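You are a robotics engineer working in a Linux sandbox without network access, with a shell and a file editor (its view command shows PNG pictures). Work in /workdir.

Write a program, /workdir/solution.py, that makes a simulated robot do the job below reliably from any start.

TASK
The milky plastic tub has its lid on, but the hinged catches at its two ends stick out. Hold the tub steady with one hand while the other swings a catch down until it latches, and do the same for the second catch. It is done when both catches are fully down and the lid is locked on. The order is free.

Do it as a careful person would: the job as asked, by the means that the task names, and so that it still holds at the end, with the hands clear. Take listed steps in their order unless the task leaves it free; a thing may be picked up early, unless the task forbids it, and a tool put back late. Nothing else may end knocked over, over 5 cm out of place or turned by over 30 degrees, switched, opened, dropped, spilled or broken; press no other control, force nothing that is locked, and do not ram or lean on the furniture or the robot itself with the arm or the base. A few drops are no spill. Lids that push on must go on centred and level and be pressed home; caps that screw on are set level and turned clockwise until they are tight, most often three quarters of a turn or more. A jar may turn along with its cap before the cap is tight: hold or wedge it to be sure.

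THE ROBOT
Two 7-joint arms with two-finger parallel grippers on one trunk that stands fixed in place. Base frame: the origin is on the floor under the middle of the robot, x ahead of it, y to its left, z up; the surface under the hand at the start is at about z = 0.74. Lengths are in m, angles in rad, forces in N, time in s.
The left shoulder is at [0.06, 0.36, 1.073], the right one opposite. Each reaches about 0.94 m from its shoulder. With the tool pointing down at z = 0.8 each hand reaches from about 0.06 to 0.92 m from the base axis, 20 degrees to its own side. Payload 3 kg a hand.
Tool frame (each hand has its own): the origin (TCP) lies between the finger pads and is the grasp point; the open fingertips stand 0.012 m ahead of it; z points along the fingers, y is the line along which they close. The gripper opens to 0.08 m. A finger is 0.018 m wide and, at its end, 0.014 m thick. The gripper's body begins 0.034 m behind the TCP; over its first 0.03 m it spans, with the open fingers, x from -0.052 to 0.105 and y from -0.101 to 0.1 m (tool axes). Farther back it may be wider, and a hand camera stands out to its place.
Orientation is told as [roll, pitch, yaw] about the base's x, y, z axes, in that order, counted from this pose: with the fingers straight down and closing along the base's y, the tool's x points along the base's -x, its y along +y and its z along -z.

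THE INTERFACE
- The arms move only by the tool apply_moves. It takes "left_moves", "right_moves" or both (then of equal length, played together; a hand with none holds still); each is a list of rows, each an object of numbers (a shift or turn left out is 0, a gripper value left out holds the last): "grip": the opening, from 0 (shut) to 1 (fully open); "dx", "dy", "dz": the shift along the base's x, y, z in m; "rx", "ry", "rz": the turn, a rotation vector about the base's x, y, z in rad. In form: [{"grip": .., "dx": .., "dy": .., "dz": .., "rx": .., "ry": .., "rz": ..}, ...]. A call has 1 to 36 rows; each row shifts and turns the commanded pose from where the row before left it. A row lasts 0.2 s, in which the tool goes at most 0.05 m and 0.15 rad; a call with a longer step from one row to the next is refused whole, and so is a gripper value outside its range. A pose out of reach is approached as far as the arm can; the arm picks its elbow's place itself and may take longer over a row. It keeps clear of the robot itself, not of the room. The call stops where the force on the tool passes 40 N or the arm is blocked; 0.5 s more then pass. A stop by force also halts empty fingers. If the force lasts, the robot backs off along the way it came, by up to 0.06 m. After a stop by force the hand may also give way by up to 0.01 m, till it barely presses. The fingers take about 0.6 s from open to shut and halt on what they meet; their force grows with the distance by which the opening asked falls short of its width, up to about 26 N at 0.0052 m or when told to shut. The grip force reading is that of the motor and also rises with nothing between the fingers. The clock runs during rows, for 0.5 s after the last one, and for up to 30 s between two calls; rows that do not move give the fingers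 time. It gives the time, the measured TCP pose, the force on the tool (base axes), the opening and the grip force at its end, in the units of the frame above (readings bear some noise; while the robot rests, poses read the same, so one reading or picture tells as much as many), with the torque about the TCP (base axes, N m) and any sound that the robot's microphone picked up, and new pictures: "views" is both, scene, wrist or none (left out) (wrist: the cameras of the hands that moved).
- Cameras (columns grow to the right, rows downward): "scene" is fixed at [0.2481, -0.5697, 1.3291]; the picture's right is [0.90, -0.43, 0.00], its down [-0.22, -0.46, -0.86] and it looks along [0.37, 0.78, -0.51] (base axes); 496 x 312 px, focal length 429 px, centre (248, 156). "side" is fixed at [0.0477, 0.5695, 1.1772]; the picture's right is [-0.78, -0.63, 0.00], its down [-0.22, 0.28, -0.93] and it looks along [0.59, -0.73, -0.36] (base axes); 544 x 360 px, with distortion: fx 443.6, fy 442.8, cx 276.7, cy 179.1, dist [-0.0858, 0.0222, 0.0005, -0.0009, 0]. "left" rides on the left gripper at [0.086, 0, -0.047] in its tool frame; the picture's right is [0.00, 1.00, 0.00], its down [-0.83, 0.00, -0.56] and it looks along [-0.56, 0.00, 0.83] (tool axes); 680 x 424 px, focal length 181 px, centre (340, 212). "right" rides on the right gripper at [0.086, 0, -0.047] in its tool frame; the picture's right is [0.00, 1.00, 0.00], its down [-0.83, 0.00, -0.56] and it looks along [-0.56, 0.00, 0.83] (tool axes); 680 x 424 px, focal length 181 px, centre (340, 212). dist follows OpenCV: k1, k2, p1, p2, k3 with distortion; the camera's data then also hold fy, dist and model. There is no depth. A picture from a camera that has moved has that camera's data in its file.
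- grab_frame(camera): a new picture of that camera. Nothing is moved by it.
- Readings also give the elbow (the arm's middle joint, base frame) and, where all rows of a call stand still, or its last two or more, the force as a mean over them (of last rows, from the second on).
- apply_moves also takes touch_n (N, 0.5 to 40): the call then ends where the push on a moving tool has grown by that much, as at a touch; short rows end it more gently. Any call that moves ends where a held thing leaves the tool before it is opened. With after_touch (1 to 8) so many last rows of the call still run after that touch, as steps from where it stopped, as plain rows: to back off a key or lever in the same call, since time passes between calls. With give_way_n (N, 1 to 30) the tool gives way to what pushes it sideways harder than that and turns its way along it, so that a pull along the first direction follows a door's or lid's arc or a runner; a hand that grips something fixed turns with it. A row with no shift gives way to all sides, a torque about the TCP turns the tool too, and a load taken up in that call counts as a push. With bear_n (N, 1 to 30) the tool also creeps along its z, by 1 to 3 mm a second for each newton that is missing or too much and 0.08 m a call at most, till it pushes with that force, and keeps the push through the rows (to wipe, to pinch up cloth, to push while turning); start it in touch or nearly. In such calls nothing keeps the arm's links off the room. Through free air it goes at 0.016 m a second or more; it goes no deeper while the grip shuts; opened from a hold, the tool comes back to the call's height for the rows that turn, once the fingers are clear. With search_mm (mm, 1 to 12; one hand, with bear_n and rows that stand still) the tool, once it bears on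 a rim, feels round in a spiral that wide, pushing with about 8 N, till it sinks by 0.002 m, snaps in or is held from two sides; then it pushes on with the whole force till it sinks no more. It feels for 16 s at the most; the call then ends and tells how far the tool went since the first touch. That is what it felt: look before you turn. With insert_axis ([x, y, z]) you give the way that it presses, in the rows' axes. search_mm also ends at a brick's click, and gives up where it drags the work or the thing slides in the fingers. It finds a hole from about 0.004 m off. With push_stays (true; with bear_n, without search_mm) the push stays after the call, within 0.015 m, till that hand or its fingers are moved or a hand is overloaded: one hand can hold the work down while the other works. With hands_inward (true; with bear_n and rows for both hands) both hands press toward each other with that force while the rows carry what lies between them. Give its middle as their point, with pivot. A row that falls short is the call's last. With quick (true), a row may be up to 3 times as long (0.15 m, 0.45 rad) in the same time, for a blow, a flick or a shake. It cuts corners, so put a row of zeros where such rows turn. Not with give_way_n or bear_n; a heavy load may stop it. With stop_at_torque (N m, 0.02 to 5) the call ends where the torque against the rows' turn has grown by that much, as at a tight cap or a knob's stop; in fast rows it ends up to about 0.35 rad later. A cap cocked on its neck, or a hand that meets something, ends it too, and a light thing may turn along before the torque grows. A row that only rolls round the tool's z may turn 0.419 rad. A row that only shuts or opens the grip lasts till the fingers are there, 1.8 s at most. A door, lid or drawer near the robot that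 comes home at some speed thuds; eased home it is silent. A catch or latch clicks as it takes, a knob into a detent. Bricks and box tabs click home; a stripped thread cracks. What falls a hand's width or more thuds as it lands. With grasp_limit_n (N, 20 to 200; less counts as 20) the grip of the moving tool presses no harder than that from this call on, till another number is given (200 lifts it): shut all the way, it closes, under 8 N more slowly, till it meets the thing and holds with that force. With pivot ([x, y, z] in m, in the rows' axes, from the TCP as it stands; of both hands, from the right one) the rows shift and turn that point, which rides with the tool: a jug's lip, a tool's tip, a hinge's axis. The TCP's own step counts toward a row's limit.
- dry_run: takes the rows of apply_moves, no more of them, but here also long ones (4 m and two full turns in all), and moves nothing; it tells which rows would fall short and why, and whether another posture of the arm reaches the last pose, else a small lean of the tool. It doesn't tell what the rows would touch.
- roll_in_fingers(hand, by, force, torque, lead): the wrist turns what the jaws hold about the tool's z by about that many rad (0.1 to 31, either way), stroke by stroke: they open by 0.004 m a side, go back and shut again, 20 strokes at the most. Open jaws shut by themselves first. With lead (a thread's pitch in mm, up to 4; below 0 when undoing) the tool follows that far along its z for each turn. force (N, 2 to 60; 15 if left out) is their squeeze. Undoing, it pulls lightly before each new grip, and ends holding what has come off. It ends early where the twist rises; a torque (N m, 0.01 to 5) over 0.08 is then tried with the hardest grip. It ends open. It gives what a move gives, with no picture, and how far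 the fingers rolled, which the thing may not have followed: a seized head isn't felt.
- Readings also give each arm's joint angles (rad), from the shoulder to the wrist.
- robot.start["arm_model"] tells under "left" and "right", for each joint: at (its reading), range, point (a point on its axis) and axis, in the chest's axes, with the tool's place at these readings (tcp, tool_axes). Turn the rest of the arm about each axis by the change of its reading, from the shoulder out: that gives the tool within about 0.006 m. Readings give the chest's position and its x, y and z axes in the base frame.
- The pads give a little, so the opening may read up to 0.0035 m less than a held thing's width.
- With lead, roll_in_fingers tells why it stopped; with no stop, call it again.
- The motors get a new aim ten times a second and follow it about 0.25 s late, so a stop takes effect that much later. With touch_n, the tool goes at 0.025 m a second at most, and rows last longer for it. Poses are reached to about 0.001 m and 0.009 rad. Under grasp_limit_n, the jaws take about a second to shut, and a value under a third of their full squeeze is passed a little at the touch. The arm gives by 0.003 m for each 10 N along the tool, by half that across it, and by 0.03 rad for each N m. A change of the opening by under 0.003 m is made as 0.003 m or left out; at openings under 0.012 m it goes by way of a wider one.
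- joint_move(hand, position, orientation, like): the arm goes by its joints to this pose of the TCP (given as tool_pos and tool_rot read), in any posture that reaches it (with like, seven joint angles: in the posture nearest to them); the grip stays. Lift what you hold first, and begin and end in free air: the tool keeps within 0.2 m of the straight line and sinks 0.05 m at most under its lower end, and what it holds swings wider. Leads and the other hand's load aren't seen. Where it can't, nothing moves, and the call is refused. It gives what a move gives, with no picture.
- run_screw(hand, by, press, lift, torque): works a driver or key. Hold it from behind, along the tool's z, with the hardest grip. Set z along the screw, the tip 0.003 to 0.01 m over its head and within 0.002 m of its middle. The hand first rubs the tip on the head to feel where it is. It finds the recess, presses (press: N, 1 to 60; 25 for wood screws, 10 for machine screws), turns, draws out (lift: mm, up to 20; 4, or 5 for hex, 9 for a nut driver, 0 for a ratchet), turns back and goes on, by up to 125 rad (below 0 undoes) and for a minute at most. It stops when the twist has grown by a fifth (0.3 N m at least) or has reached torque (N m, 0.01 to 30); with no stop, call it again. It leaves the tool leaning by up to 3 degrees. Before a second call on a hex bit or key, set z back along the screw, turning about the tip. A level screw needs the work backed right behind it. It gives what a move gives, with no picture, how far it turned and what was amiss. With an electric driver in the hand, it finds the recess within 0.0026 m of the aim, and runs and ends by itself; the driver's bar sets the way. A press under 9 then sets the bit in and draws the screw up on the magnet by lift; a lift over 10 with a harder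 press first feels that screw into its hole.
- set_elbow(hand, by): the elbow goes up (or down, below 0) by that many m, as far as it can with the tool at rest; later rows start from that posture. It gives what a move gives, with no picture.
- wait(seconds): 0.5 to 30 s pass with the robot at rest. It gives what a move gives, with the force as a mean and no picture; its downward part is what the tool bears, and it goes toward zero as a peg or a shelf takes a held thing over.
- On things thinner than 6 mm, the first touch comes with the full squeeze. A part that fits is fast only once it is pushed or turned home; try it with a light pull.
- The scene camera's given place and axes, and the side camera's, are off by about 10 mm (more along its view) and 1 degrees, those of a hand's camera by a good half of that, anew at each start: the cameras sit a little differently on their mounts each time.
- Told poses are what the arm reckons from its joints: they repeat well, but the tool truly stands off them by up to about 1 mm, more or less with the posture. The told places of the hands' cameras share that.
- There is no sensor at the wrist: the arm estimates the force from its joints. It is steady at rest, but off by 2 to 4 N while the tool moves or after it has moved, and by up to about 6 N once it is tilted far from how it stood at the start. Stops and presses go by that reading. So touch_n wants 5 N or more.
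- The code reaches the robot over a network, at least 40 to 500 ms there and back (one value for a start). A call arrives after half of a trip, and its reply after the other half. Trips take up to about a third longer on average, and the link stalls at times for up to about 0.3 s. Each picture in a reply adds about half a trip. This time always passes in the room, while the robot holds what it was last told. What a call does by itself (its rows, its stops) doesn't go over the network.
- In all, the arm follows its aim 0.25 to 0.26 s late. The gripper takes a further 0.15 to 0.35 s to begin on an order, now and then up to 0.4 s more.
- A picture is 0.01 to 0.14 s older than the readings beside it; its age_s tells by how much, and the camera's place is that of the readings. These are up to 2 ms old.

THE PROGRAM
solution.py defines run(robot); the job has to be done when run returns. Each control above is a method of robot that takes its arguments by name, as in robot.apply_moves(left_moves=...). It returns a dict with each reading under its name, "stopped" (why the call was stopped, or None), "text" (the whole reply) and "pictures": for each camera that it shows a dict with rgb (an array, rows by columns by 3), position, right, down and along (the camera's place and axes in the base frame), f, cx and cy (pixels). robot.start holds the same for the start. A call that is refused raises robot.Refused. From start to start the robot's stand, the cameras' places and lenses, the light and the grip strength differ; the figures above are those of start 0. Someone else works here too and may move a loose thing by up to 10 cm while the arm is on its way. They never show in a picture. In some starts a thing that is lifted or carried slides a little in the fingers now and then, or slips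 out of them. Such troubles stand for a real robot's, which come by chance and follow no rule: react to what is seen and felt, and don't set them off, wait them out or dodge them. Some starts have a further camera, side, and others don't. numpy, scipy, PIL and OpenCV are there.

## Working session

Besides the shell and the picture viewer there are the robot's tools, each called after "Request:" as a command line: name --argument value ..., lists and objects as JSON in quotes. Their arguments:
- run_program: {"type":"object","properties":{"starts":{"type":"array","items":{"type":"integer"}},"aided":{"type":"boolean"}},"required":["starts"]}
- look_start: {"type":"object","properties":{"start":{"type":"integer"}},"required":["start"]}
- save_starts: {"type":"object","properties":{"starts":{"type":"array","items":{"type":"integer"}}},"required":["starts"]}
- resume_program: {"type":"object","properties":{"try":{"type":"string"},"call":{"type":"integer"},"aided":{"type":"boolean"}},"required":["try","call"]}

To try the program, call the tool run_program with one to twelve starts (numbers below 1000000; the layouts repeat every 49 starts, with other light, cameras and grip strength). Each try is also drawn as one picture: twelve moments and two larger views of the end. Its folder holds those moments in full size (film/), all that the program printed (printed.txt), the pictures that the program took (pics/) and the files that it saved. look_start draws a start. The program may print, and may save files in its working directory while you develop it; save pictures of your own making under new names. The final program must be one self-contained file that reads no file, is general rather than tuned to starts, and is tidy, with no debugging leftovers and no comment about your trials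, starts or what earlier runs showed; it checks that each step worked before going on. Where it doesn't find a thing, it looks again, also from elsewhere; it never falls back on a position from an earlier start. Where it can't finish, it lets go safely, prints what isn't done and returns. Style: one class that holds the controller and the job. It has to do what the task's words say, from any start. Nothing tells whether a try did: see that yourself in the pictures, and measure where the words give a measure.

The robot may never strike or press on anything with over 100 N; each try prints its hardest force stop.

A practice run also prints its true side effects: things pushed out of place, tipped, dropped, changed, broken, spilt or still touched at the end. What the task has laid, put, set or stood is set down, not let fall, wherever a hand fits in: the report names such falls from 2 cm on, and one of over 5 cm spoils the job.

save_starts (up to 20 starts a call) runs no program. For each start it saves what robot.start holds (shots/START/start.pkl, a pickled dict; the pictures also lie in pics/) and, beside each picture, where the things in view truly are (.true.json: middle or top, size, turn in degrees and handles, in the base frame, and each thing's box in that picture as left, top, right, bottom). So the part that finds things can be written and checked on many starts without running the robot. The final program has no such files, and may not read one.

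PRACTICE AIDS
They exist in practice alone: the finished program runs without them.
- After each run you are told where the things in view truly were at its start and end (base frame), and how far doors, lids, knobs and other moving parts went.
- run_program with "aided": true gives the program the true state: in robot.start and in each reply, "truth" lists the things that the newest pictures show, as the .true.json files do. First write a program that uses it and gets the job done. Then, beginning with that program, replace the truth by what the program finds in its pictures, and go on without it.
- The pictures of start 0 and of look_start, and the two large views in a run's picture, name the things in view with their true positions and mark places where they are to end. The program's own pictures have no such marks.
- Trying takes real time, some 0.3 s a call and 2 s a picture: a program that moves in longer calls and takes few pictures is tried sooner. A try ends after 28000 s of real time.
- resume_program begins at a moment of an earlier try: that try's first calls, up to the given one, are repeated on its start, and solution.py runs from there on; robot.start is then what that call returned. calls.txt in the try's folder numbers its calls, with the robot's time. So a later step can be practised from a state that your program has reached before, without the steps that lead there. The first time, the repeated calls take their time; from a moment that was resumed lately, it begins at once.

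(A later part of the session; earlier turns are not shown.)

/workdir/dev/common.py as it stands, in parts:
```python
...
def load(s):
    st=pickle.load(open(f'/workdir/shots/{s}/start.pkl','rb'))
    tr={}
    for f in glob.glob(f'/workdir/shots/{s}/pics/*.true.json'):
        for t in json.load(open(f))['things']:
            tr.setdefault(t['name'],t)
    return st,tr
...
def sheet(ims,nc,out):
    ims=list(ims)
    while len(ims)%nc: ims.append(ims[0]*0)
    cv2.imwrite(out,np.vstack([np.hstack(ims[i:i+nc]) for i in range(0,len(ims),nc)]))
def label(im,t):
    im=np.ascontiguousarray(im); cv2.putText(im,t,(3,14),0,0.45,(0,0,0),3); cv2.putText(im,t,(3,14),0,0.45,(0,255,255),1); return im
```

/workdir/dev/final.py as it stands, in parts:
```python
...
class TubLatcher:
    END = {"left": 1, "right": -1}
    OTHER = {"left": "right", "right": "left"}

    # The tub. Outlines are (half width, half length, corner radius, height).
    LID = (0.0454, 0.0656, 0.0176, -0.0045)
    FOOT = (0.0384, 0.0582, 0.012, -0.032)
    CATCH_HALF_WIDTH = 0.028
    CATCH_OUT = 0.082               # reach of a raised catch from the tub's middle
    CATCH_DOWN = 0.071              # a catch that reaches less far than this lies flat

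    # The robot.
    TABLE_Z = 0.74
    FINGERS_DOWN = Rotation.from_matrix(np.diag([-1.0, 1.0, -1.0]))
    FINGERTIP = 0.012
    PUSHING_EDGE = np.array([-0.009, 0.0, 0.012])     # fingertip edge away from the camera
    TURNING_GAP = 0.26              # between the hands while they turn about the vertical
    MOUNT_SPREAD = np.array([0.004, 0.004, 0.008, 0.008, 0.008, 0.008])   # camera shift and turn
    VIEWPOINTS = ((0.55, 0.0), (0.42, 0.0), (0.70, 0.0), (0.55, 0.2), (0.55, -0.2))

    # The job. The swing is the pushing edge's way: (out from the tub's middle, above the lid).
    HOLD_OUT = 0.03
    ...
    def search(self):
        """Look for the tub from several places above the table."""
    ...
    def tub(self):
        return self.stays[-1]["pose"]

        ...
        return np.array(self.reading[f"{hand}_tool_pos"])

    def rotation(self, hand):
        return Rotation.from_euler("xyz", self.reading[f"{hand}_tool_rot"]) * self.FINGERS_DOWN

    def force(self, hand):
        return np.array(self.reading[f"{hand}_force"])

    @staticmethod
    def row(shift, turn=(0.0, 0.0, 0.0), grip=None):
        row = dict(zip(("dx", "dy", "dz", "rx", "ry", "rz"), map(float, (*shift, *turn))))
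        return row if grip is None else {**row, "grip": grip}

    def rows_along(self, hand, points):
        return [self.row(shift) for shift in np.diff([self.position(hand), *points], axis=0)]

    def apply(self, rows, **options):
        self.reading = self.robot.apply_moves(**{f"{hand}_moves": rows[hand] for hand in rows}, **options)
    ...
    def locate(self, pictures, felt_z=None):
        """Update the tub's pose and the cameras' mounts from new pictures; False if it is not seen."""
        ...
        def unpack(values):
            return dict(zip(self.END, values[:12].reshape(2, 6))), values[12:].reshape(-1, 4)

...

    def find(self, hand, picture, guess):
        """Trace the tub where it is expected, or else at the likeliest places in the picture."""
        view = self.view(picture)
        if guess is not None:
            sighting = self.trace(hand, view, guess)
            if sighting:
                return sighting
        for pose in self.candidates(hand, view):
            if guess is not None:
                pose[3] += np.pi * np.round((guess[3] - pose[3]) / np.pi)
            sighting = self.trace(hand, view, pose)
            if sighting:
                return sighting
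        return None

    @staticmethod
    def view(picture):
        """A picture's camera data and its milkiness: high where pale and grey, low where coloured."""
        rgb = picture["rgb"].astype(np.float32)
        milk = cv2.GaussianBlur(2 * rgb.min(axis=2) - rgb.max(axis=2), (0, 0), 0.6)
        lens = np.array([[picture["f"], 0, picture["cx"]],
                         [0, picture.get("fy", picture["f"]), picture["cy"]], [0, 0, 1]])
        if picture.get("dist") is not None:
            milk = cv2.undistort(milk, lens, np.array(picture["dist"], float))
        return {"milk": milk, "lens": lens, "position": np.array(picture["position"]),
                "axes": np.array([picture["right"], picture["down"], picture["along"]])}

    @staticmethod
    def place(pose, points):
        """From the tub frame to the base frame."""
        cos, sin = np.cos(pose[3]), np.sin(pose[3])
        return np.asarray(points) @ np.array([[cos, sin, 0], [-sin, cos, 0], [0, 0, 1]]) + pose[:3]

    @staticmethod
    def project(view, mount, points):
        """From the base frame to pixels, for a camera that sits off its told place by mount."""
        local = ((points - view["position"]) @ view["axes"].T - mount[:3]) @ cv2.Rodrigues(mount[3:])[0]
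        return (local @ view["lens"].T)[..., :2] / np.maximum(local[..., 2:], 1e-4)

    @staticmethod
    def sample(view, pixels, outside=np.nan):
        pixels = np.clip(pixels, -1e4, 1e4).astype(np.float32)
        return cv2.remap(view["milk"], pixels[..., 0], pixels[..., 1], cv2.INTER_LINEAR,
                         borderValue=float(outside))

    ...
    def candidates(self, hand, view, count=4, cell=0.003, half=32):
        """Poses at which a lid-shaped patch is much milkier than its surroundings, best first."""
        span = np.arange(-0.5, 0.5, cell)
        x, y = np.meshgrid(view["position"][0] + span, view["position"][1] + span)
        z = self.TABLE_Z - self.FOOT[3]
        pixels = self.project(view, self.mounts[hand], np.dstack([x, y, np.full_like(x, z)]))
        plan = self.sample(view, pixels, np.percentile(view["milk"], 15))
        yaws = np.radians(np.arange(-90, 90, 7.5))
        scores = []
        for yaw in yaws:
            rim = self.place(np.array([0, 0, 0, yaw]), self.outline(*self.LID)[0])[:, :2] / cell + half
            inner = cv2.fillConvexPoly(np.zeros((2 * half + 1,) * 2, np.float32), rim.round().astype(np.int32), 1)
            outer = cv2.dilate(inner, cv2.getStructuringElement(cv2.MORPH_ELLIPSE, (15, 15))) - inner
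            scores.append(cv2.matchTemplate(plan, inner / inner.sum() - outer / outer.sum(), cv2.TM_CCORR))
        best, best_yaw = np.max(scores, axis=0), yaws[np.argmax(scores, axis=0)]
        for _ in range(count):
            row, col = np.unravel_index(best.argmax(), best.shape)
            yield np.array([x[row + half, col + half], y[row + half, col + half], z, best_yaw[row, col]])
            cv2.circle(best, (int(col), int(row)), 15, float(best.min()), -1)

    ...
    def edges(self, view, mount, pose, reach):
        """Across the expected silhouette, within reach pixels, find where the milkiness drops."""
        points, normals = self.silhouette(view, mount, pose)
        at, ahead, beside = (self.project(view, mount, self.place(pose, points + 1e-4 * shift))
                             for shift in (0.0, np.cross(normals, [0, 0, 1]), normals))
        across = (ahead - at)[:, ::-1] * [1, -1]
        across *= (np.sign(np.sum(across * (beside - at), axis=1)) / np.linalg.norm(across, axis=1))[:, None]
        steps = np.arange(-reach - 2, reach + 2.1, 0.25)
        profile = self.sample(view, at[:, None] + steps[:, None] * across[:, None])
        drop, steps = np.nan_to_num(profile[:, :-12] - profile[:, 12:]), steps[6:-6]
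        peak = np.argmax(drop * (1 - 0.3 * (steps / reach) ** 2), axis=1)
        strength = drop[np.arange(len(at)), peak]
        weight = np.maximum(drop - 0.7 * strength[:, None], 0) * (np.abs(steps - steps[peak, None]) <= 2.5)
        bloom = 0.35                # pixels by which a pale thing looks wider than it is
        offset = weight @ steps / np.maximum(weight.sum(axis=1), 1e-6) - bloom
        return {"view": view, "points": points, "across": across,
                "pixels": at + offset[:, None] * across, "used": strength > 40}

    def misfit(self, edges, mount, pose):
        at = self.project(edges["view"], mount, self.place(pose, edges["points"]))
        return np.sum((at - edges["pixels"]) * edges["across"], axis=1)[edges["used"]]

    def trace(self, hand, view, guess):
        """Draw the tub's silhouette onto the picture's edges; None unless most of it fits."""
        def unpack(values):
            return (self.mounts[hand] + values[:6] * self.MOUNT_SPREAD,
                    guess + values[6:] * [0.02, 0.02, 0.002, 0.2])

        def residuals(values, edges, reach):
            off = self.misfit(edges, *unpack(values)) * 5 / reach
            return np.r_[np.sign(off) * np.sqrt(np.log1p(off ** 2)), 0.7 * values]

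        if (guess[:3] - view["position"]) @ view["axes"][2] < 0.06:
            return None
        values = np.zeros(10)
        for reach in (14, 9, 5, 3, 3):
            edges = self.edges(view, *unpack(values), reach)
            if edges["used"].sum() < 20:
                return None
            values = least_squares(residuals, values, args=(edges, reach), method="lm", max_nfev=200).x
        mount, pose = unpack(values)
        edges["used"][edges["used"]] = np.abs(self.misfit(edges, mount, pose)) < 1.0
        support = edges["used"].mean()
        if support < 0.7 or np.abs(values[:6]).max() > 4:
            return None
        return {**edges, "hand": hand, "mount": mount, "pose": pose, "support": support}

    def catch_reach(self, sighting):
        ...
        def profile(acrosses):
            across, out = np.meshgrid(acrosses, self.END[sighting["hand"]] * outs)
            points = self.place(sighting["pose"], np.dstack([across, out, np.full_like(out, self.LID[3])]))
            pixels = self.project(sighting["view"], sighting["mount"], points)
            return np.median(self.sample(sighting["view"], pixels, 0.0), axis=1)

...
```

```bash
cd /workdir && cp dev/final.py solution.py && ls shots/0 shots/0/pics && sed -n 1,40p dev/common.py && python3 -c "
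import json;d=json.load(open('/workdir/shots/0/pics/000_left.true.json'));print(type(d), str(d)[:900])"
```

```text
shots/0:
pics
start.pkl

shots/0/pics:
000_left.json
000_left.png
000_left.true.json
000_right.json
000_right.png
000_right.true.json
000_scene.json
000_scene.png
000_scene.true.json
000_side.json
000_side.png
000_side.true.json
import pickle, json, glob, os, numpy as np, cv2
def load(s):
    st=pickle.load(open(f'/workdir/shots/{s}/start.pkl','rb'))
    tr={}
    for f in glob.glob(f'/workdir/shots/{s}/pics/*.true.json'):
        for t in json.load(open(f))['things']:
            tr.setdefault(t['name'],t)
    return st,tr
def proj(p,P):
    P=np.atleast_2d(P)-p['position']
    x=P@p['right'];y=P@p['down'];z=P@p['along']
    x=x/z;y=y/z
    if 'dist' in p:
        k1,k2,p1,p2,k3=p['dist']; r2=x*x+y*y
        k=1+k1*r2+k2*r2*r2+k3*r2**3
        x,y=x*k+2*p1*x*y+p2*(r2+2*x*x), y*k+p1*(r2+2*y*y)+2*p2*x*y
    return np.stack([p['cx']+p['f']*x,p['cy']+p.get('fy',p['f'])*y],1)
def shots(run):
    S=pickle.load(open(f'/workdir/runs/{run}/shots.pkl','rb'))
    for s in S:
        for p in s['pictures'].values(): p['rgb']=cv2.imdecode(p['rgb'],1)
    return S
def sheet(ims,nc,out):
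    ims=list(ims)
    while len(ims)%nc: ims.append(ims[0]*0)
    cv2.imwrite(out,np.vstack([np.hstack(ims[i:i+nc]) for i in range(0,len(ims),nc)]))
def label(im,t):
    im=np.ascontiguousarray(im); cv2.putText(im,t,(3,14),0,0.45,(0,0,0),3); cv2.putText(im,t,(3,14),0,0.45,(0,255,255),1); return im
<class 'dict'> {'time_s': 0.0, 'things': [{'name': 'milky spares tub', 'centre': [0.53, 0.05, 0.755], 'size': [0.129, 0.084, 0.03], 'yaw': -90.0, 'tilt': 0, 'foot_top_z': [0.74, 0.77], 'box': [175, 109, 269, 167]}, {'name': 'right catch of the spares tub', 'centre': [0.529, -0.021, 0.775], 'handles': [[0.53, -0.028, 0.776]], 'moves': 'turns', 'axis': [-1.0, 0.0, 0.0], 'pivot': [0.53, -0.013, 0.772], 'now': 90.0, 'shut_open': [0.0, 90.0], 'box': [164, 124, 190, 157]}, {'name': 'left catch of the spares tub', 'centre': [0.529, 0.121, 0.775], 'handles': [[0.53, 0.127, 0.776]], 'moves': 'turns', 'axis': [1.0, 0.0, 0.0], 'pivot': [0.53, 0.113, 0.772], 'now': 90.0, 'shut_open': [0.0, 90.0], 'box': [257, 124, 275, 157]}, {'name': 'locomotive body shell', 'centre': [0.611, -0.29, 0.761], 'size': [0.191, 0.036, 0.034], 'yaw': -89.0, 'tilt': 0, 'foot_top_z': [0.744, 0.778], 'box': [7, 170, 128, 195]}, {'name': '
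```

```bash
cd /workdir && cat > dev/t6.py <<'E'
import sys, json, time, types, copy, numpy as np, cv2, collections
sys.path.insert(0,'/workdir/dev')
from common import *
from final import TubLatcher
from multiprocessing import Pool
def one(s):
    st,tr=load(s)
    c=TubLatcher(types.SimpleNamespace(start=st))
    t=time.process_time(); ok=c.locate(st['pictures']); dt=time.process_time()-t
    err=(c.tub[:2]-tr['milky spares tub']['centre'][:2])*1000 if ok else None
    yaw=np.degrees(c.tub[3]) if ok else None
    seen=list(c.in_sight)
    pics=copy.deepcopy(st['pictures'])
    for h in ('left','right'):
        for th in json.load(open(f'/workdir/shots/{s}/pics/000_{h}.true.json'))['things']:
            if 'spares tub' in th['name']:
                l,t_,r,b=th['box']; pics[h]['rgb']=np.array(pics[h]['rgb']); pics[h]['rgb'][max(t_-3,0):b+4,max(l-3,0):r+4]=(170,105,45)
    c2=TubLatcher(types.SimpleNamespace(start=st))
    fp=c2.locate(pics)
    return s,ok,seen,err,yaw,dt,fp,(c2.tub if fp else None),[tr[k]['now'] for k in tr if 'catch' in k]
with Pool(4) as p:
    for r in p.map(one,range(40)):
        print(r[0],r[1],r[2],None if r[3] is None else r[3].round(1),None if r[4] is None else round(r[4],1),round(r[5],2),'FALSE' if r[6] else '-',r[7],r[8])
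E
OMP_NUM_THREADS=1 python3 dev/t6.py
```

```text
0 True ['left'] [-3.8  5.5] 0.0 0.63 - None [90.0, 90.0]
1 True ['left', 'right'] [-1.3 -1.4] 0.0 0.19 - None [90.0, 90.0]
2 True ['left', 'right'] [ 1.5 -3.1] 0.1 0.18 - None [90.0, 90.0]
3 True ['left', 'right'] [-1.4 -1.4] 0.4 0.23 - None [90.0, 90.0]
4 True ['left', 'right'] [0.9 5.3] 0.5 0.17 - None [90.0, 90.0]
5 True ['left', 'right'] [3. 1.] -0.1 0.18 - None [90.0, 90.0]
6 True ['left'] [-3.5 -1.9] -0.3 0.54 FALSE [ 0.77114507 -0.16949535  0.77111444  0.07634663] [90.0, 90.0]
7 True ['right'] [-4.4  2.1] -0.2 0.41 FALSE [ 0.74415693 -0.56696838  0.76949688  0.07589254] [90.0, 90.0]
8 True ['left', 'right'] [ 7.6 -1.4] 0.5 0.2 - None [90.0, 90.0]
9 True ['left', 'right'] [6.3 2.7] 0.4 0.23 - None [90.0, 90.0]
10 True ['left'] [5.6 4.4] -0.4 0.44 - None [90.0, 90.0]
11 True ['left', 'right'] [-3.6 -1.1] 0.3 0.17 - None [90.0, 90.0]
12 True ['left', 'right'] [-5.3  1.3] -0.3 0.17 FALSE [ 0.78457276 -0.45379586  0.77469496  0.07586342] [90.0, 90.0]
13 False [] None None 0.91 - None [90.0, 90.0]
14 True ['left', 'right'] [  4.5 -10.9] -0.0 0.21 FALSE [ 0.84090745 -0.45555564  0.7745138   0.09328442] [90.0, 90.0]
15 True ['left', 'right'] [6.  1.3] -0.2 0.23 FALSE [ 0.77033508 -0.22959339  0.77426219 -1.49684772] [90.0, 90.0]
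16 False [] None None 0.72 - None [90.0, 90.0]
17 True ['left', 'right'] [1.9 3. ] 0.2 0.17 FALSE [ 0.79975502 -0.50798521  0.77276303  0.08693727] [90.0, 90.0]
18 True ['left', 'right'] [ 1.9 -6.7] 0.2 0.2 FALSE [ 0.87119233  0.34460296  0.76818788 -1.55316296] [90.0, 90.0]
19 True ['left', 'right'] [ 0.7 -2.1] 0.6 0.18 - None [90.0, 90.0]
20 True ['left', 'right'] [-2.1 -5.2] -0.0 0.18 - None [90.0, 90.0]
21 True ['left', 'right'] [-4.1 -1.4] 0.1 0.27 - None [90.0, 90.0]
22 True ['left', 'right'] [ 3.2 -5. ] -0.1 0.18 - None [90.0, 90.0]
23 True ['left', 'right'] [-1.2 -0.2] -0.0 0.17 - None [90.0, 90.0]
24 True ['left', 'right'] [ 2.2 -1.2] 0.6 0.17 - None [90.0, 90.0]
25 True ['right'] [-3.9 -6. ] -0.2 0.57 - None [90.0, 90.0]
26 True ['left', 'right'] [-1.1  2.5] -0.0 0.18 - None [90.0, 90.0]
27 True ['left', 'right'] [3.1 0.9] 0.1 0.18 FALSE [ 0.76106502 -0.20909623  0.77882147 -1.47913334] [90.0, 90.0]
28 True ['right'] [0.4 3.8] 0.5 0.52 FALSE [ 0.77624825 -0.52293158  0.76944442  0.10024578] [90.0, 90.0]
29 True ['left', 'right'] [-2.  -0.4] -0.1 0.29 FALSE [ 0.76442505 -0.15967175  0.77829372 -1.48052979] [90.0, 90.0]
30 True ['left', 'right'] [-3.5 -2.7] 0.2 0.18 - None [90.0, 90.0]
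31 True ['left', 'right'] [-2.   0.2] -0.1 0.17 - None [90.0, 90.0]
32 True ['left', 'right'] [ 3.  -0.9] -0.3 0.17 - None [90.0, 90.0]
33 True ['left', 'right'] [ 1.1 -3.3] -0.0 0.25 - None [90.0, 90.0]
34 True ['right'] [1.  5.4] -0.0 0.59 FALSE [ 0.75223801 -0.50507915  0.77381669  0.0842092 ] [90.0, 90.0]
35 True ['left', 'right'] [-4.4 -2.8] -0.2 0.18 - None [90.0, 90.0]
36 True ['left', 'right'] [-2.2 -0.4] -0.0 0.25 - None [90.0, 90.0]
37 True ['left', 'right'] [-6.1  2.6] -0.0 0.17 - None [90.0, 90.0]
38 True ['left', 'right'] [2.4 1.5] 0.7 0.22 - None [90.0, 90.0]
39 True ['right'] [-5.4  0.7] -0.1 0.52 FALSE [ 0.74450195 -0.51457808  0.77076927  0.07190753] [90.0, 90.0]
```

```bash
cd /workdir && cat > dev/t7.py <<'E'
import sys, json, time, types, copy, numpy as np, cv2, collections
sys.path.insert(0,'/workdir/dev')
from common import *
from final import TubLatcher
from multiprocessing import Pool
def masked(s,st):
    pics=copy.deepcopy(st['pictures'])
    for h in ('left','right'):
        for th in json.load(open(f'/workdir/shots/{s}/pics/000_{h}.true.json'))['things']:
            if 'spares tub' in th['name']:
                l,t_,r,b=th['box']; pics[h]['rgb']=np.array(pics[h]['rgb']); pics[h]['rgb'][max(t_-3,0):b+4,max(l-3,0):r+4]=(170,105,45)
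    return pics
def one(s):
    st,tr=load(s); pics=masked(s,st)
    c=TubLatcher(types.SimpleNamespace(start=st))
    out=[]
    for h in ('left','right'):
        g=c.find(h,pics[h],None)
        if g:
            im=cv2.resize(np.ascontiguousarray(pics[h]['rgb'][...,::-1]),None,fx=3,fy=3,interpolation=cv2.INTER_CUBIC)
            px=c.project(g['view'],g['mount'],c.place(g['pose'],g['points']))
            for p,u in zip(px,g['used']): cv2.circle(im,tuple(((p+.5)*3).astype(int).tolist()),1,(0,255,0) if u else (0,0,255),-1)
            m=((px.mean(0)+.5)*3).astype(int)
            im=cv2.copyMakeBorder(im,150,150,150,150,0)[m[1]:m[1]+300,m[0]:m[0]+300]
            out.append(label(im,f"{s}{h[0]} sup{g['support']:.2f} n{len(px)} m{np.abs(g['mount']/c.MOUNT_SPREAD).max():.1f}"))
    return out
if __name__=='__main__':
    with Pool(4) as p: ims=sum(p.map(one,range(40)),[])
    print(len(ims))
    if ims: sheet(ims,4,'/workdir/v/fp.png')
E
OMP_NUM_THREADS=1 python3 dev/t7.py
```

```text
13
```

View /workdir/v/fp.png

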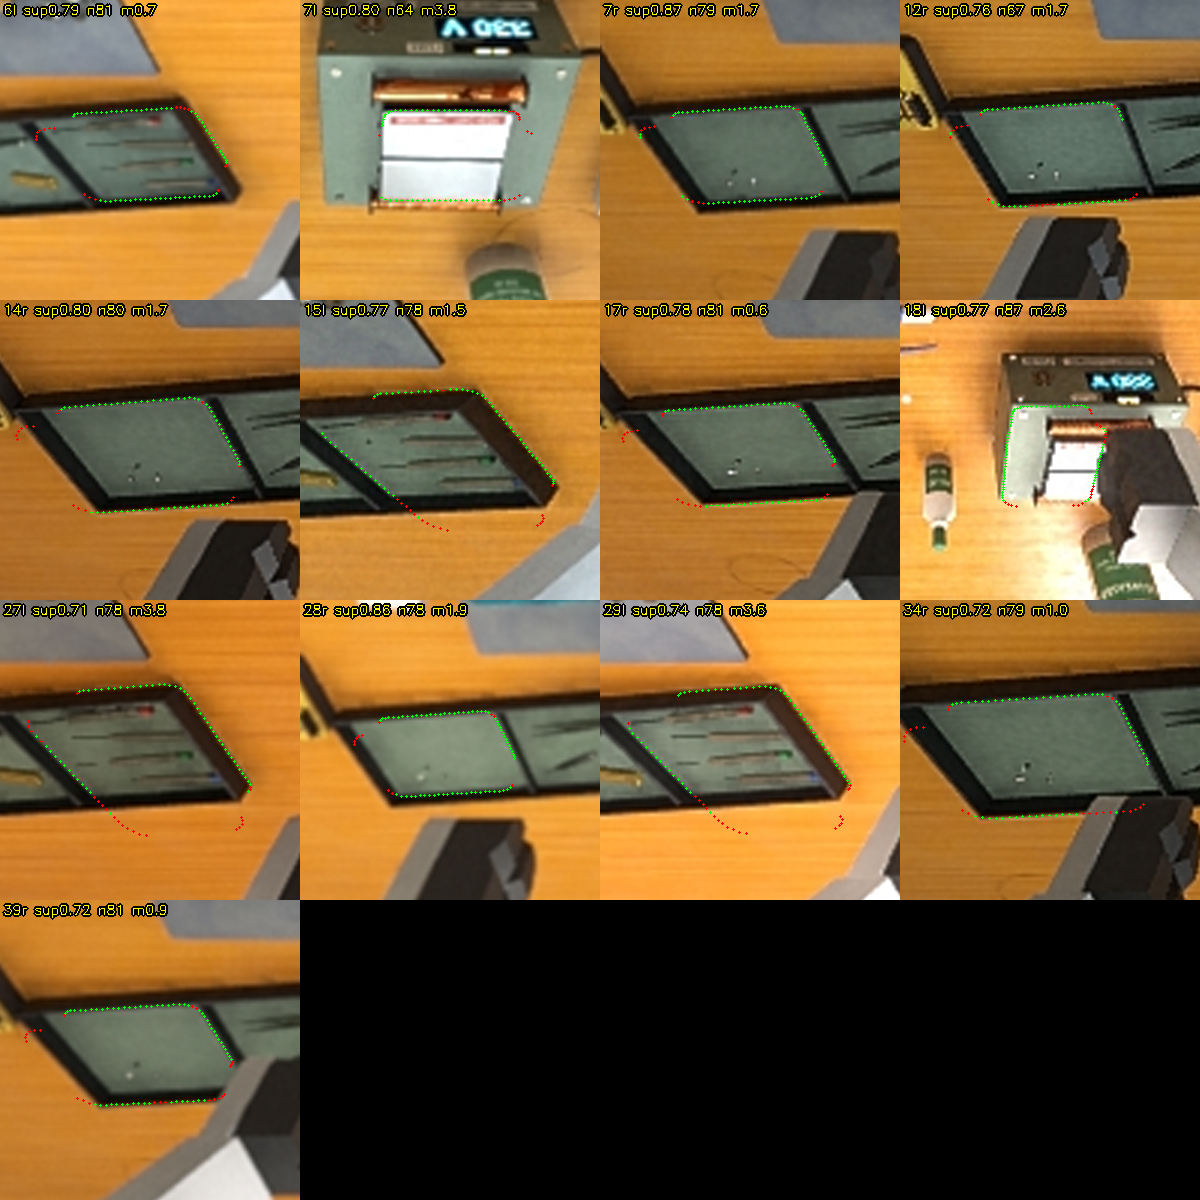

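```bash
cd /workdir && ls runs && cat runs/007_start100/pics/005_left.json | head -c 700; echo; nproc; cat > dev/t8.py <<'E'
import sys, json, time, types, copy, glob, re, pickle, numpy as np, cv2
sys.path.insert(0,'/workdir/dev')
from common import *
from final import TubLatcher
from multiprocessing import Pool
def readpic(f):
    p=json.load(open(f[:-4]+'.json')); p['rgb']=cv2.imread(f)[...,::-1].copy(); return p
files=[]
for f in sorted(glob.glob('/workdir/shots/*/pics/000_*.png')):
    if re.search('left|right',f): files.append((f,int(f.split('/')[3])))
for f in sorted(glob.glob('/workdir/runs/*/pics/*.png')):
    run=f.split('/')[3]
    if re.search('left|right',f) and not run.startswith('008') and '/000_' not in f:
        files.append((f,int(re.search(r'start(\d+)',run).group(1))))
def one(a):
    f,s=a
    tub=np.array([.58,.05]) if s==100 else np.array(load(s)[1]['milky spares tub']['centre'][:2])
    p=readpic(f); h='left' if 'left' in f else 'right'
    c=TubLatcher(types.SimpleNamespace(start=None)); v=c.view(p); out=[]
    for pose in list(c.candidates(h,v,count=8)):
        g=c.trace(h,v,pose)
        if g:
            out.append(dict(f=f,true=bool(np.linalg.norm(g['pose'][:2]-tub)<0.025 and abs(np.sin(g['pose'][3]))<0.15),pose=g['pose'],mount=g['mount'],support=g['support'],n=len(g['points'])))
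    return out
if __name__=='__main__':
    print(len(files))
    with Pool(8) as p: R=sum(p.map(one,files,chunksize=4),[])
    pickle.dump(R,open('/workdir/dev/hits.pkl','wb'))
    print(sum(r['true'] for r in R),sum(not r['true'] for r in R))
E
time OMP_NUM_THREADS=1 python3 dev/t8.py
```

```text
003_start0
004_start0
005_start1
005_start2
005_start3
006_start10
006_start11
006_start12
006_start13
006_start4
006_start5
006_start6
006_start7
006_start8
006_start9
007_start100
008_start14
008_start15
008_start16
008_start17
008_start18
008_start19
009_start20
009_start21
009_start22
009_start23
{"position": [0.5828, 0.1197, 0.9114], "right": [1.0, 0.0032, 0.0016], "down": [0.0017, -0.8278, 0.561], "along": [0.0031, -0.561, -0.8278], "f": 180.9, "cx": 340.0, "cy": 212.0, "age_s": 0.068}
2
569
962 29
real	2m58.872s
user	5m51.267s
sys	0m2.148s
```

```bash
cd /workdir && cat > dev/t9.py <<'E'
import sys, json, types, pickle, numpy as np, cv2
sys.path.insert(0,'/workdir/dev')
from final import TubLatcher
R=pickle.load(open('/workdir/dev/hits.pkl','rb'))
c=TubLatcher(types.SimpleNamespace(start=None))
def readpic(f):
    p=json.load(open(f[:-4]+'.json')); p['rgb']=cv2.imread(f)[...,::-1].copy(); return p
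rows=[];last=None
for r in R:
    if r['f']!=last: p=readpic(r['f']); v=c.view(p); last=r['f']
    ax,ay=np.meshgrid(np.linspace(-.04,.04,17),np.linspace(-.058,.058,25))
    px=c.project(v,r['mount'],c.place(r['pose'],np.dstack([ax,ay,0*ax])))
    m=c.sample(v,px); m=m[np.isfinite(m)]
    rgb=cv2.remap(p['rgb'],px[...,0].astype('f4'),px[...,1].astype('f4'),1).reshape(-1,3).astype(float)
    q=np.percentile(m,[10,25,50,90])
    ref=np.percentile(p['rgb'].max(2),75)
    med=np.median(rgb,0)
    rows.append([r['true'],r['support'],r['n'],*q,q[0]/q[2],q[2]/ref,med.min()/ref,(med[0]-med[1])/med[1]])
A=np.array(rows,float)
names='support n p10 p25 p50 p90 even rel relmin redgreen'.split()
T=A[A[:,0]==1,1:];F=A[A[:,0]==0,1:]
np.set_printoptions(precision=2,suppress=True,linewidth=170)
for i,n in enumerate(names): print(f'{n:9s} true',np.percentile(T[:,i],[0,1,5,50,95,100]),' false',np.percentile(F[:,i],[0,50,80,90,100]))
for r,a in zip(R,A):
    if not r['true']: print(r['f'][9:],r['pose'].round(2),a[1:])
E
python3 dev/t9.py
```

```text
support   true [0.7  0.71 0.73 1.   1.   1.  ]  false [0.71 0.78 0.84 0.85 0.87]
n         true [58. 60. 62. 79. 85. 87.]  false [64. 78. 81. 82. 95.]
p10       true [  8.98  21.55  44.09 127.72 164.2  195.64]  false [-139.24   12.06  112.    126.87  177.61]
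p25       true [ 35.37  54.6   98.69 139.94 179.42 202.21]  false [-76.79  49.87 120.32 154.86 179.86]
p50       true [ 50.02  58.71 110.02 148.38 185.26 224.09]  false [ 26.25  71.96 136.97 172.08 216.2 ]
p90       true [ 53.62  62.34 119.66 154.97 194.33 252.76]  false [ 60.29  88.51 182.83 203.34 252.86]
even      true [0.06 0.17 0.35 0.87 0.94 0.97]  false [-3.92  0.17  0.78  0.86  0.97]
rel       true [0.52 0.57 0.65 0.81 0.96 1.03]  false [0.15 0.39 0.89 0.99 1.05]
relmin    true [0.59 0.74 0.79 0.88 1.01 1.09]  false [0.32 0.47 1.03 1.08 1.14]
redgreen  true [-0.03 -0.03 -0.01  0.05  0.11  0.15]  false [-0.17 -0.07 -0.    0.06  0.11]
shots/11/pics/000_right.png [ 0.84 -0.54  0.77  0.08] [ 0.85 78.   55.61 67.6  75.1  83.29  0.74  0.42  0.51 -0.13]
shots/12/pics/000_right.png [ 0.78 -0.45  0.77  0.08] [  0.76  67.   -22.11  10.18  65.85  77.06  -0.34   0.37   0.48  -0.12]
shots/14/pics/000_left.png [ 0.6   0.03  0.77 -0.01] [  0.84  68.   114.48 120.35 136.97 182.88   0.84   0.9    1.08   0.11]
shots/14/pics/000_left.png [ 0.6   0.03  0.77 -0.01] [  0.84  68.   114.52 120.29 136.98 182.8    0.84   0.9    1.08   0.11]
shots/14/pics/000_right.png [ 0.84 -0.45  0.77  0.1 ] [  0.8   80.   -63.78  -9.63  57.65  74.78  -1.11   0.33   0.4   -0.07]
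shots/15/pics/000_left.png [ 0.77 -0.23  0.77 -1.52] [   0.77   78.   -109.58  -29.57   50.99   79.92   -2.15    0.28    0.39   -0.11]
shots/17/pics/000_right.png [ 0.8  -0.51  0.77  0.09] [  0.78  81.   -84.9  -25.94  26.25  75.61  -3.23   0.15   0.36  -0.09]
shots/18/pics/000_left.png [ 0.88  0.34  0.77 -1.55] [  0.77  87.    53.68 121.76 178.59 251.88   0.3    0.76   0.86   0.02]
shots/18/pics/000_left.png [ 0.75 -0.15  0.77  0.12] [  0.79  81.   -39.79  25.15  64.17  88.51  -0.62   0.27   0.36  -0.05]
shots/18/pics/000_right.png [ 0.8  -0.45  0.77  0.09] [   0.78   80.   -106.44  -17.47   48.67   76.67   -2.19    0.25    0.32   -0.07]
shots/2/pics/000_left.png [ 0.81 -0.1   0.77 -1.48] [   0.77   77.   -116.3   -44.2    56.04   85.33   -2.08    0.31    0.43   -0.12]
shots/27/pics/000_left.png [ 0.76 -0.2   0.77 -1.5 ] [   0.71   78.   -139.24  -76.79   35.49   60.29   -3.92    0.2     0.32   -0.02]
shots/28/pics/000_right.png [ 0.78 -0.52  0.77  0.09] [ 0.86 78.   28.31 77.11 88.3  99.92  0.32  0.39  0.5  -0.1 ]
shots/29/pics/000_left.png [ 0.77 -0.15  0.77 -1.51] [   0.74   78.   -130.01  -65.42   55.46   96.8    -2.34    0.23    0.35   -0.04]
shots/3/pics/000_left.png [ 0.78 -0.26  0.77 -1.43] [   0.74   76.   -119.01  -40.44   57.56   77.11   -2.07    0.33    0.43   -0.13]
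shots/30/pics/000_right.png [ 0.79 -0.45  0.77  0.09] [  0.73  82.   -60.7   10.95  54.61  64.72  -1.11   0.34   0.42  -0.08]
shots/34/pics/000_right.png [ 0.75 -0.51  0.77  0.09] [  0.72  79.   -40.61   8.69  58.16  71.81  -0.7    0.33   0.41  -0.12]
shots/39/pics/000_right.png [ 0.74 -0.52  0.77  0.08] [  0.72  81.   -49.51 -10.15  61.25  81.9   -0.81   0.3    0.38  -0.06]
shots/6/pics/000_left.png [ 0.77 -0.17  0.77  0.08] [ 0.79 81.   31.53 62.   76.24 87.87  0.41  0.39  0.47 -0.11]
shots/7/pics/000_left.png [ 0.87  0.3   0.77 -0.01] [  0.8   64.   120.7  157.22 216.2  252.86   0.56   0.98   1.05  -0.02]
shots/7/pics/000_right.png [ 0.75 -0.57  0.77  0.07] [ 0.87 79.   12.06 49.87 71.96 80.92  0.17  0.41  0.49 -0.12]
shots/8/pics/000_left.png [0.6  0.03 0.77 0.01] [  0.72  80.   110.35 116.1  128.8  137.45   0.86   0.89   1.03   0.07]
runs/006_start12/pics/037_right.png [0.09 0.33 0.77 0.89] [  0.73  95.   177.61 179.86 182.34 201.19   0.97   1.     1.03  -0.02]
runs/006_start7/pics/006_left.png [ 0.77 -0.31  0.77 -1.5 ] [ 0.8  70.   13.65 19.89 51.95 96.57  0.26  0.23  0.32 -0.17]
runs/009_start21/pics/002_left.png [ 0.79 -0.3   0.77  0.08] [  0.73  82.    53.39  65.47  85.42 100.68   0.62   0.42   0.49  -0.09]
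runs/009_start21/pics/003_left.png [ 0.54 -0.07  0.77 -0.  ] [  0.84  67.   151.56 154.87 170.46 203.47   0.89   1.05   1.14   0.05]
runs/009_start21/pics/003_left.png [ 0.54 -0.08  0.77 -0.  ] [  0.85  67.   151.53 154.85 170.09 203.31   0.89   1.05   1.14   0.05]
runs/009_start21/pics/004_right.png [ 0.81 -0.57  0.77 -1.49] [  0.85  65.   -45.3   55.4   88.41 105.01  -0.51   0.4    0.47  -0.09]
runs/009_start21/pics/006_right.png [ 0.78 -0.28  0.77  0.11] [  0.72  81.    42.64  68.78  85.   104.56   0.5    0.39   0.45  -0.05]
```

```bash
cd /workdir && cat >> dev/t9.py <<'E'
from common import sheet,label
def crop(r,txt):
    p=readpic(r['f']); v=c.view(p)
    im=cv2.resize(np.ascontiguousarray(p['rgb'][...,::-1]),None,fx=1.5,fy=1.5,interpolation=cv2.INTER_CUBIC)
    e=c.edges(v,r['mount'],r['pose'],3)
    px=c.project(v,r['mount'],c.place(r['pose'],e['points']))
    off=np.abs(np.sum((px-e['pixels'])*e['across'],1))
    for q,u in zip(px,e['used']&(off<1)): cv2.circle(im,tuple(((q+.5)*1.5).astype(int).tolist()),1,(0,255,0) if u else (0,0,255),-1)
    m=((px.mean(0)+.5)*1.5).astype(int)
    im=cv2.copyMakeBorder(im,120,120,120,120,0)[m[1]:m[1]+240,m[0]:m[0]+240]
    label(im,txt); cv2.putText(im,r['f'][9:].replace('pics/','').replace('runs/',''),(3,232),0,.4,(0,255,255),1); return im
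ims=[];seen=set()
for r,a in zip(R,A):
    if not r['true'] and a[8]>0.6 and r['f'] not in seen:
        seen.add(r['f']); ims.append(crop(r,f"F s{a[1]:.2f} m{np.abs(r['mount']/c.MOUNT_SPREAD).max():.1f}"))
for key,k in ((8,6),(7,6),(1,12)):
    n=0
    for i in np.argsort(A[:,key]):
        r,a=R[i],A[i]
        if r['true'] and r['f'] not in seen and n<k:
            n+=1; seen.add(r['f']); ims.append(crop(r,f"T s{a[1]:.2f} ev{a[7]:.2f} rel{a[8]:.2f} m{np.abs(r['mount']/c.MOUNT_SPREAD).max():.1f}"))
sheet(ims,6,'/workdir/v/fp2.png')
E
python3 dev/t9.py >/dev/null
```

```text
(no output)
```

View /workdir/v/fp2.png

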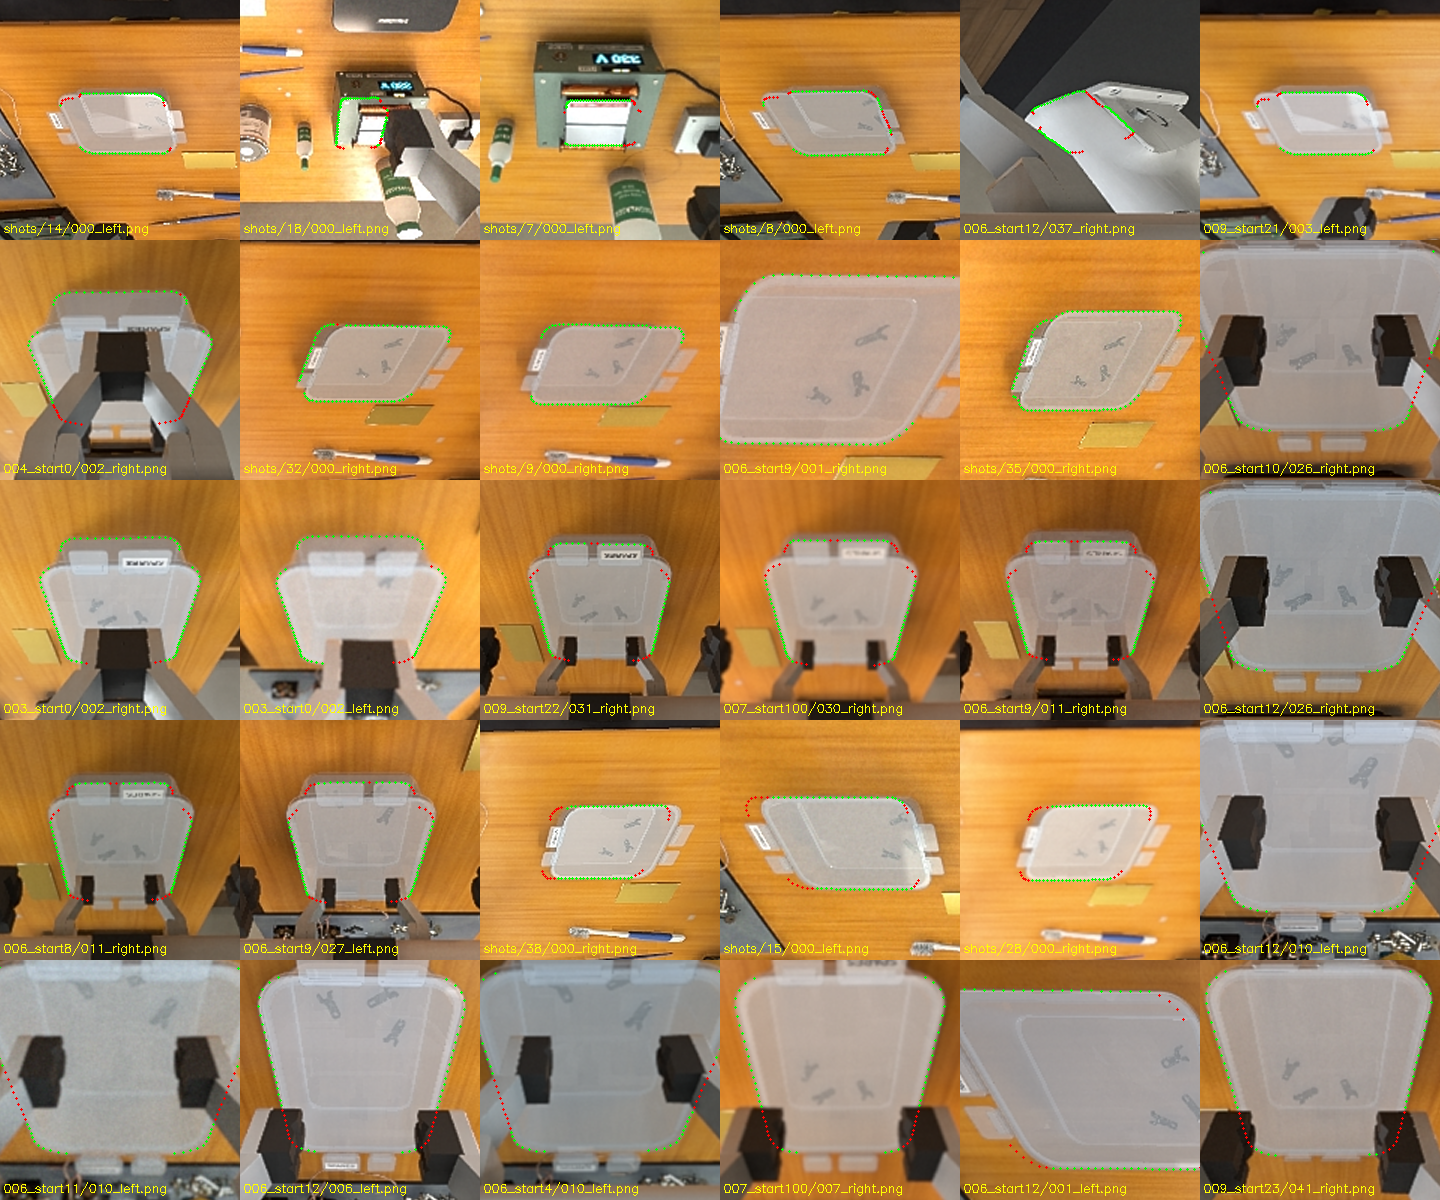

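```bash
cd /workdir && cp dev/final.py dev/final_v1.py && python3 - <<'E'
s=open('dev/final.py').read()
old=s[s.index("    def find(self, hand, picture, guess):"):s.index("    @staticmethod\n    def place(pose, points):")]
new='''    def find(self, hand, picture, guess):
        """Trace the tub where it is expected, or else, more strictly, at the picture's likeliest places."""
        view = self.view(picture)
        if guess is not None:
            sighting = self.trace_near(hand, view, guess, self.SUPPORT_EXPECTED)
            if sighting:
                return sighting
        for pose in self.candidates(hand, view):
            if guess is not None:
                pose[3] += np.pi * np.round((guess[3] - pose[3]) / np.pi)
            sighting = self.trace_near(hand, view, pose, self.SUPPORT_FRESH)
            if sighting:
                return sighting
        return None

    def trace_near(self, hand, view, pose, needed):
        """The long sides alone also fit a tub that is off along its length, so try several shifts."""
        best = None
        for along in (0.0, 0.015, -0.015, 0.03, -0.03):
            sighting = self.trace(hand, view, np.append(self.place(pose, [0.0, along, 0.0]), pose[3]))
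            if sighting and sighting["support"] >= needed and self.paleness(sighting) > self.PALE:
                best, needed = sighting, sighting["support"] + 0.03
                if needed > 1:
                    break
        return best

    def paleness(self, sighting):
        """The lid's weakest colour channel, as a share of the picture's brightness."""
        across, along = np.meshgrid(*(np.linspace(-0.85, 0.85, 20) * half for half in self.LID[:2]))
        points = self.place(sighting["pose"], np.dstack([across, along, np.zeros_like(along)]))
        view = sighting["view"]
        return np.median(self.sample(view["pale"], self.project(view, sighting["mount"], points), 0.0))

    @staticmethod
    def view(picture):
        """A picture's camera data, paleness and milkiness: high where pale grey, low where coloured."""
        lens = np.array([[picture["f"], 0, picture["cx"]],
                         [0, picture.get("fy", picture["f"]), picture["cy"]], [0, 0, 1]])
        rgb = picture["rgb"].astype(np.float32)
        if picture.get("dist") is not None:
            rgb = cv2.undistort(rgb, lens, np.array(picture["dist"], float))
        weakest, strongest = rgb.min(axis=2), rgb.max(axis=2)
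        return {"milk": cv2.GaussianBlur(2 * weakest - strongest, (0, 0), 0.6),
                "pale": weakest / max(float(np.percentile(strongest, 75)), 1.0),
                "lens": lens, "position": np.array(picture["position"]),
                "axes": np.array([picture["right"], picture["down"], picture["along"]])}

'''
s=s.replace(old,new)
s=s.replace('''    def sample(view, pixels, outside=np.nan):
        pixels = np.clip(pixels, -1e4, 1e4).astype(np.float32)
        return cv2.remap(view["milk"], pixels[..., 0], pixels[..., 1], cv2.INTER_LINEAR,
                         borderValue=float(outside))''','''    def sample(image, pixels, outside=np.nan):
        pixels = np.clip(pixels, -1e4, 1e4).astype(np.float32)
        return cv2.remap(image, pixels[..., 0], pixels[..., 1], cv2.INTER_LINEAR, borderValue=float(outside))''')
s=s.replace('plan = self.sample(view, pixels,','plan = self.sample(view["milk"], pixels,')
s=s.replace('profile = self.sample(view, at','profile = self.sample(view["milk"], at')
s=s.replace('self.sample(sighting["view"], pixels, 0.0)','self.sample(sighting["view"]["milk"], pixels, 0.0)')
s=s.replace('''        """Draw the tub's silhouette onto the picture's edges; None unless most of it fits."""''','''        """Draw the tub's silhouette onto the picture's edges; its support is the share that fits."""''')
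s=s.replace('''        mount, pose = unpack(values)
        edges["used"][edges["used"]] = np.abs(self.misfit(edges, mount, pose)) < 1.0
        support = edges["used"].mean()
        if support < 0.7 or np.abs(values[:6]).max() > 4:
            return None
        return {**edges, "hand": hand, "mount": mount, "pose": pose, "support": support}''','''        if np.abs(values[:6]).max() > 4:
            return None
        mount, pose = unpack(values)
        edges["used"][edges["used"]] = np.abs(self.misfit(edges, mount, pose)) < 1.0
        return {**edges, "hand": hand, "mount": mount, "pose": pose, "support": edges["used"].mean()}''')
s=s.replace('''    CATCH_DOWN = 0.071              # a catch that reaches less far than this lies flat
''','''    CATCH_DOWN = 0.071              # a catch that reaches less far than this lies flat
    PALE = 0.6                      # the least paleness of the lid
    SUPPORT_EXPECTED = 0.7          # share of the outline that must fit where the tub is expected
    SUPPORT_FRESH = 0.86            # and anywhere else
''')
open('dev/final.py','w').write(s)
E
OMP_NUM_THREADS=1 python3 dev/t6.py | cut -c1-110
```

```text
0 True ['left'] [-3.8  5.5] 0.0 2.02 - None [90.0, 90.0]
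1 True ['left', 'right'] [-1.3 -1.4] 0.0 0.41 - None [90.0, 90.0]
2 True ['left', 'right'] [ 1.5 -3.1] 0.1 0.36 - None [90.0, 90.0]
3 True ['left', 'right'] [-1.4 -1.4] 0.4 0.4 - None [90.0, 90.0]
4 True ['left', 'right'] [0.9 5.3] 0.5 0.17 - None [90.0, 90.0]
5 True ['left', 'right'] [3. 1.] -0.1 0.48 - None [90.0, 90.0]
6 True ['left'] [-3.5 -1.9] -0.3 1.51 - None [90.0, 90.0]
7 True ['right'] [-4.4  2.1] -0.2 1.77 - None [90.0, 90.0]
8 True ['right'] [0.5 2.7] 0.5 1.6 - None [90.0, 90.0]
9 True ['left', 'right'] [6.3 2.7] 0.4 0.23 - None [90.0, 90.0]
10 True ['left'] [5.6 4.4] -0.4 1.76 - None [90.0, 90.0]
11 True ['left', 'right'] [-3.6 -1.1] 0.3 0.31 - None [90.0, 90.0]
12 True ['left', 'right'] [-5.3  1.3] -0.3 0.17 - None [90.0, 90.0]
13 False [] None None 3.39 - None [90.0, 90.0]
14 True ['right'] [-5.2 -2.5] 0.3 1.82 - None [90.0, 90.0]
15 True ['left', 'right'] [6.  1.3] -0.2 0.58 - None [90.0, 90.0]
16 False [] None None 2.17 - None [90.0, 90.0]
17 True ['left', 'right'] [1.9 3. ] 0.2 0.16 - None [90.0, 90.0]
18 True ['left', 'right'] [ 1.9 -6.7] 0.2 0.39 - None [90.0, 90.0]
19 True ['left', 'right'] [ 0.7 -2.1] 0.6 0.18 - None [90.0, 90.0]
20 True ['left', 'right'] [-2.1 -5.2] -0.0 0.33 - None [90.0, 90.0]
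21 True ['left', 'right'] [-4.1 -1.4] 0.1 0.36 - None [90.0, 90.0]
22 True ['left', 'right'] [ 3.2 -5. ] -0.1 0.17 - None [90.0, 90.0]
23 True ['left', 'right'] [-1.2 -0.2] -0.0 0.18 - None [90.0, 90.0]
24 True ['left', 'right'] [ 2.2 -1.2] 0.6 0.18 - None [90.0, 90.0]
25 True ['right'] [-3.9 -6. ] -0.2 1.89 - None [90.0, 90.0]
26 True ['left', 'right'] [-1.1  2.5] -0.0 0.17 - None [90.0, 90.0]
27 True ['left', 'right'] [3.1 0.9] 0.1 0.17 - None [90.0, 90.0]
28 True ['right'] [0.4 3.8] 0.5 1.7 - None [90.0, 90.0]
29 True ['left', 'right'] [-2.  -0.4] -0.1 0.52 - None [90.0, 90.0]
30 True ['left', 'right'] [-3.5 -2.7] 0.2 0.18 - None [90.0, 90.0]
31 True ['left', 'right'] [-2.   0.2] -0.1 0.17 - None [90.0, 90.0]
32 True ['left', 'right'] [ 3.  -0.9] -0.3 0.16 - None [90.0, 90.0]
33 True ['left', 'right'] [ 1.1 -3.3] -0.0 0.32 - None [90.0, 90.0]
34 True ['right'] [1.  5.4] -0.0 2.12 - None [90.0, 90.0]
35 True ['left', 'right'] [-4.4 -2.8] -0.2 0.31 - None [90.0, 90.0]
36 True ['left', 'right'] [-2.2 -0.4] -0.0 0.18 - None [90.0, 90.0]
37 True ['left', 'right'] [-6.1  2.6] -0.0 0.16 - None [90.0, 90.0]
38 True ['left', 'right'] [2.4 1.5] 0.7 0.45 - None [90.0, 90.0]
39 True ['right'] [-5.4  0.7] -0.1 1.78 - None [90.0, 90.0]
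```

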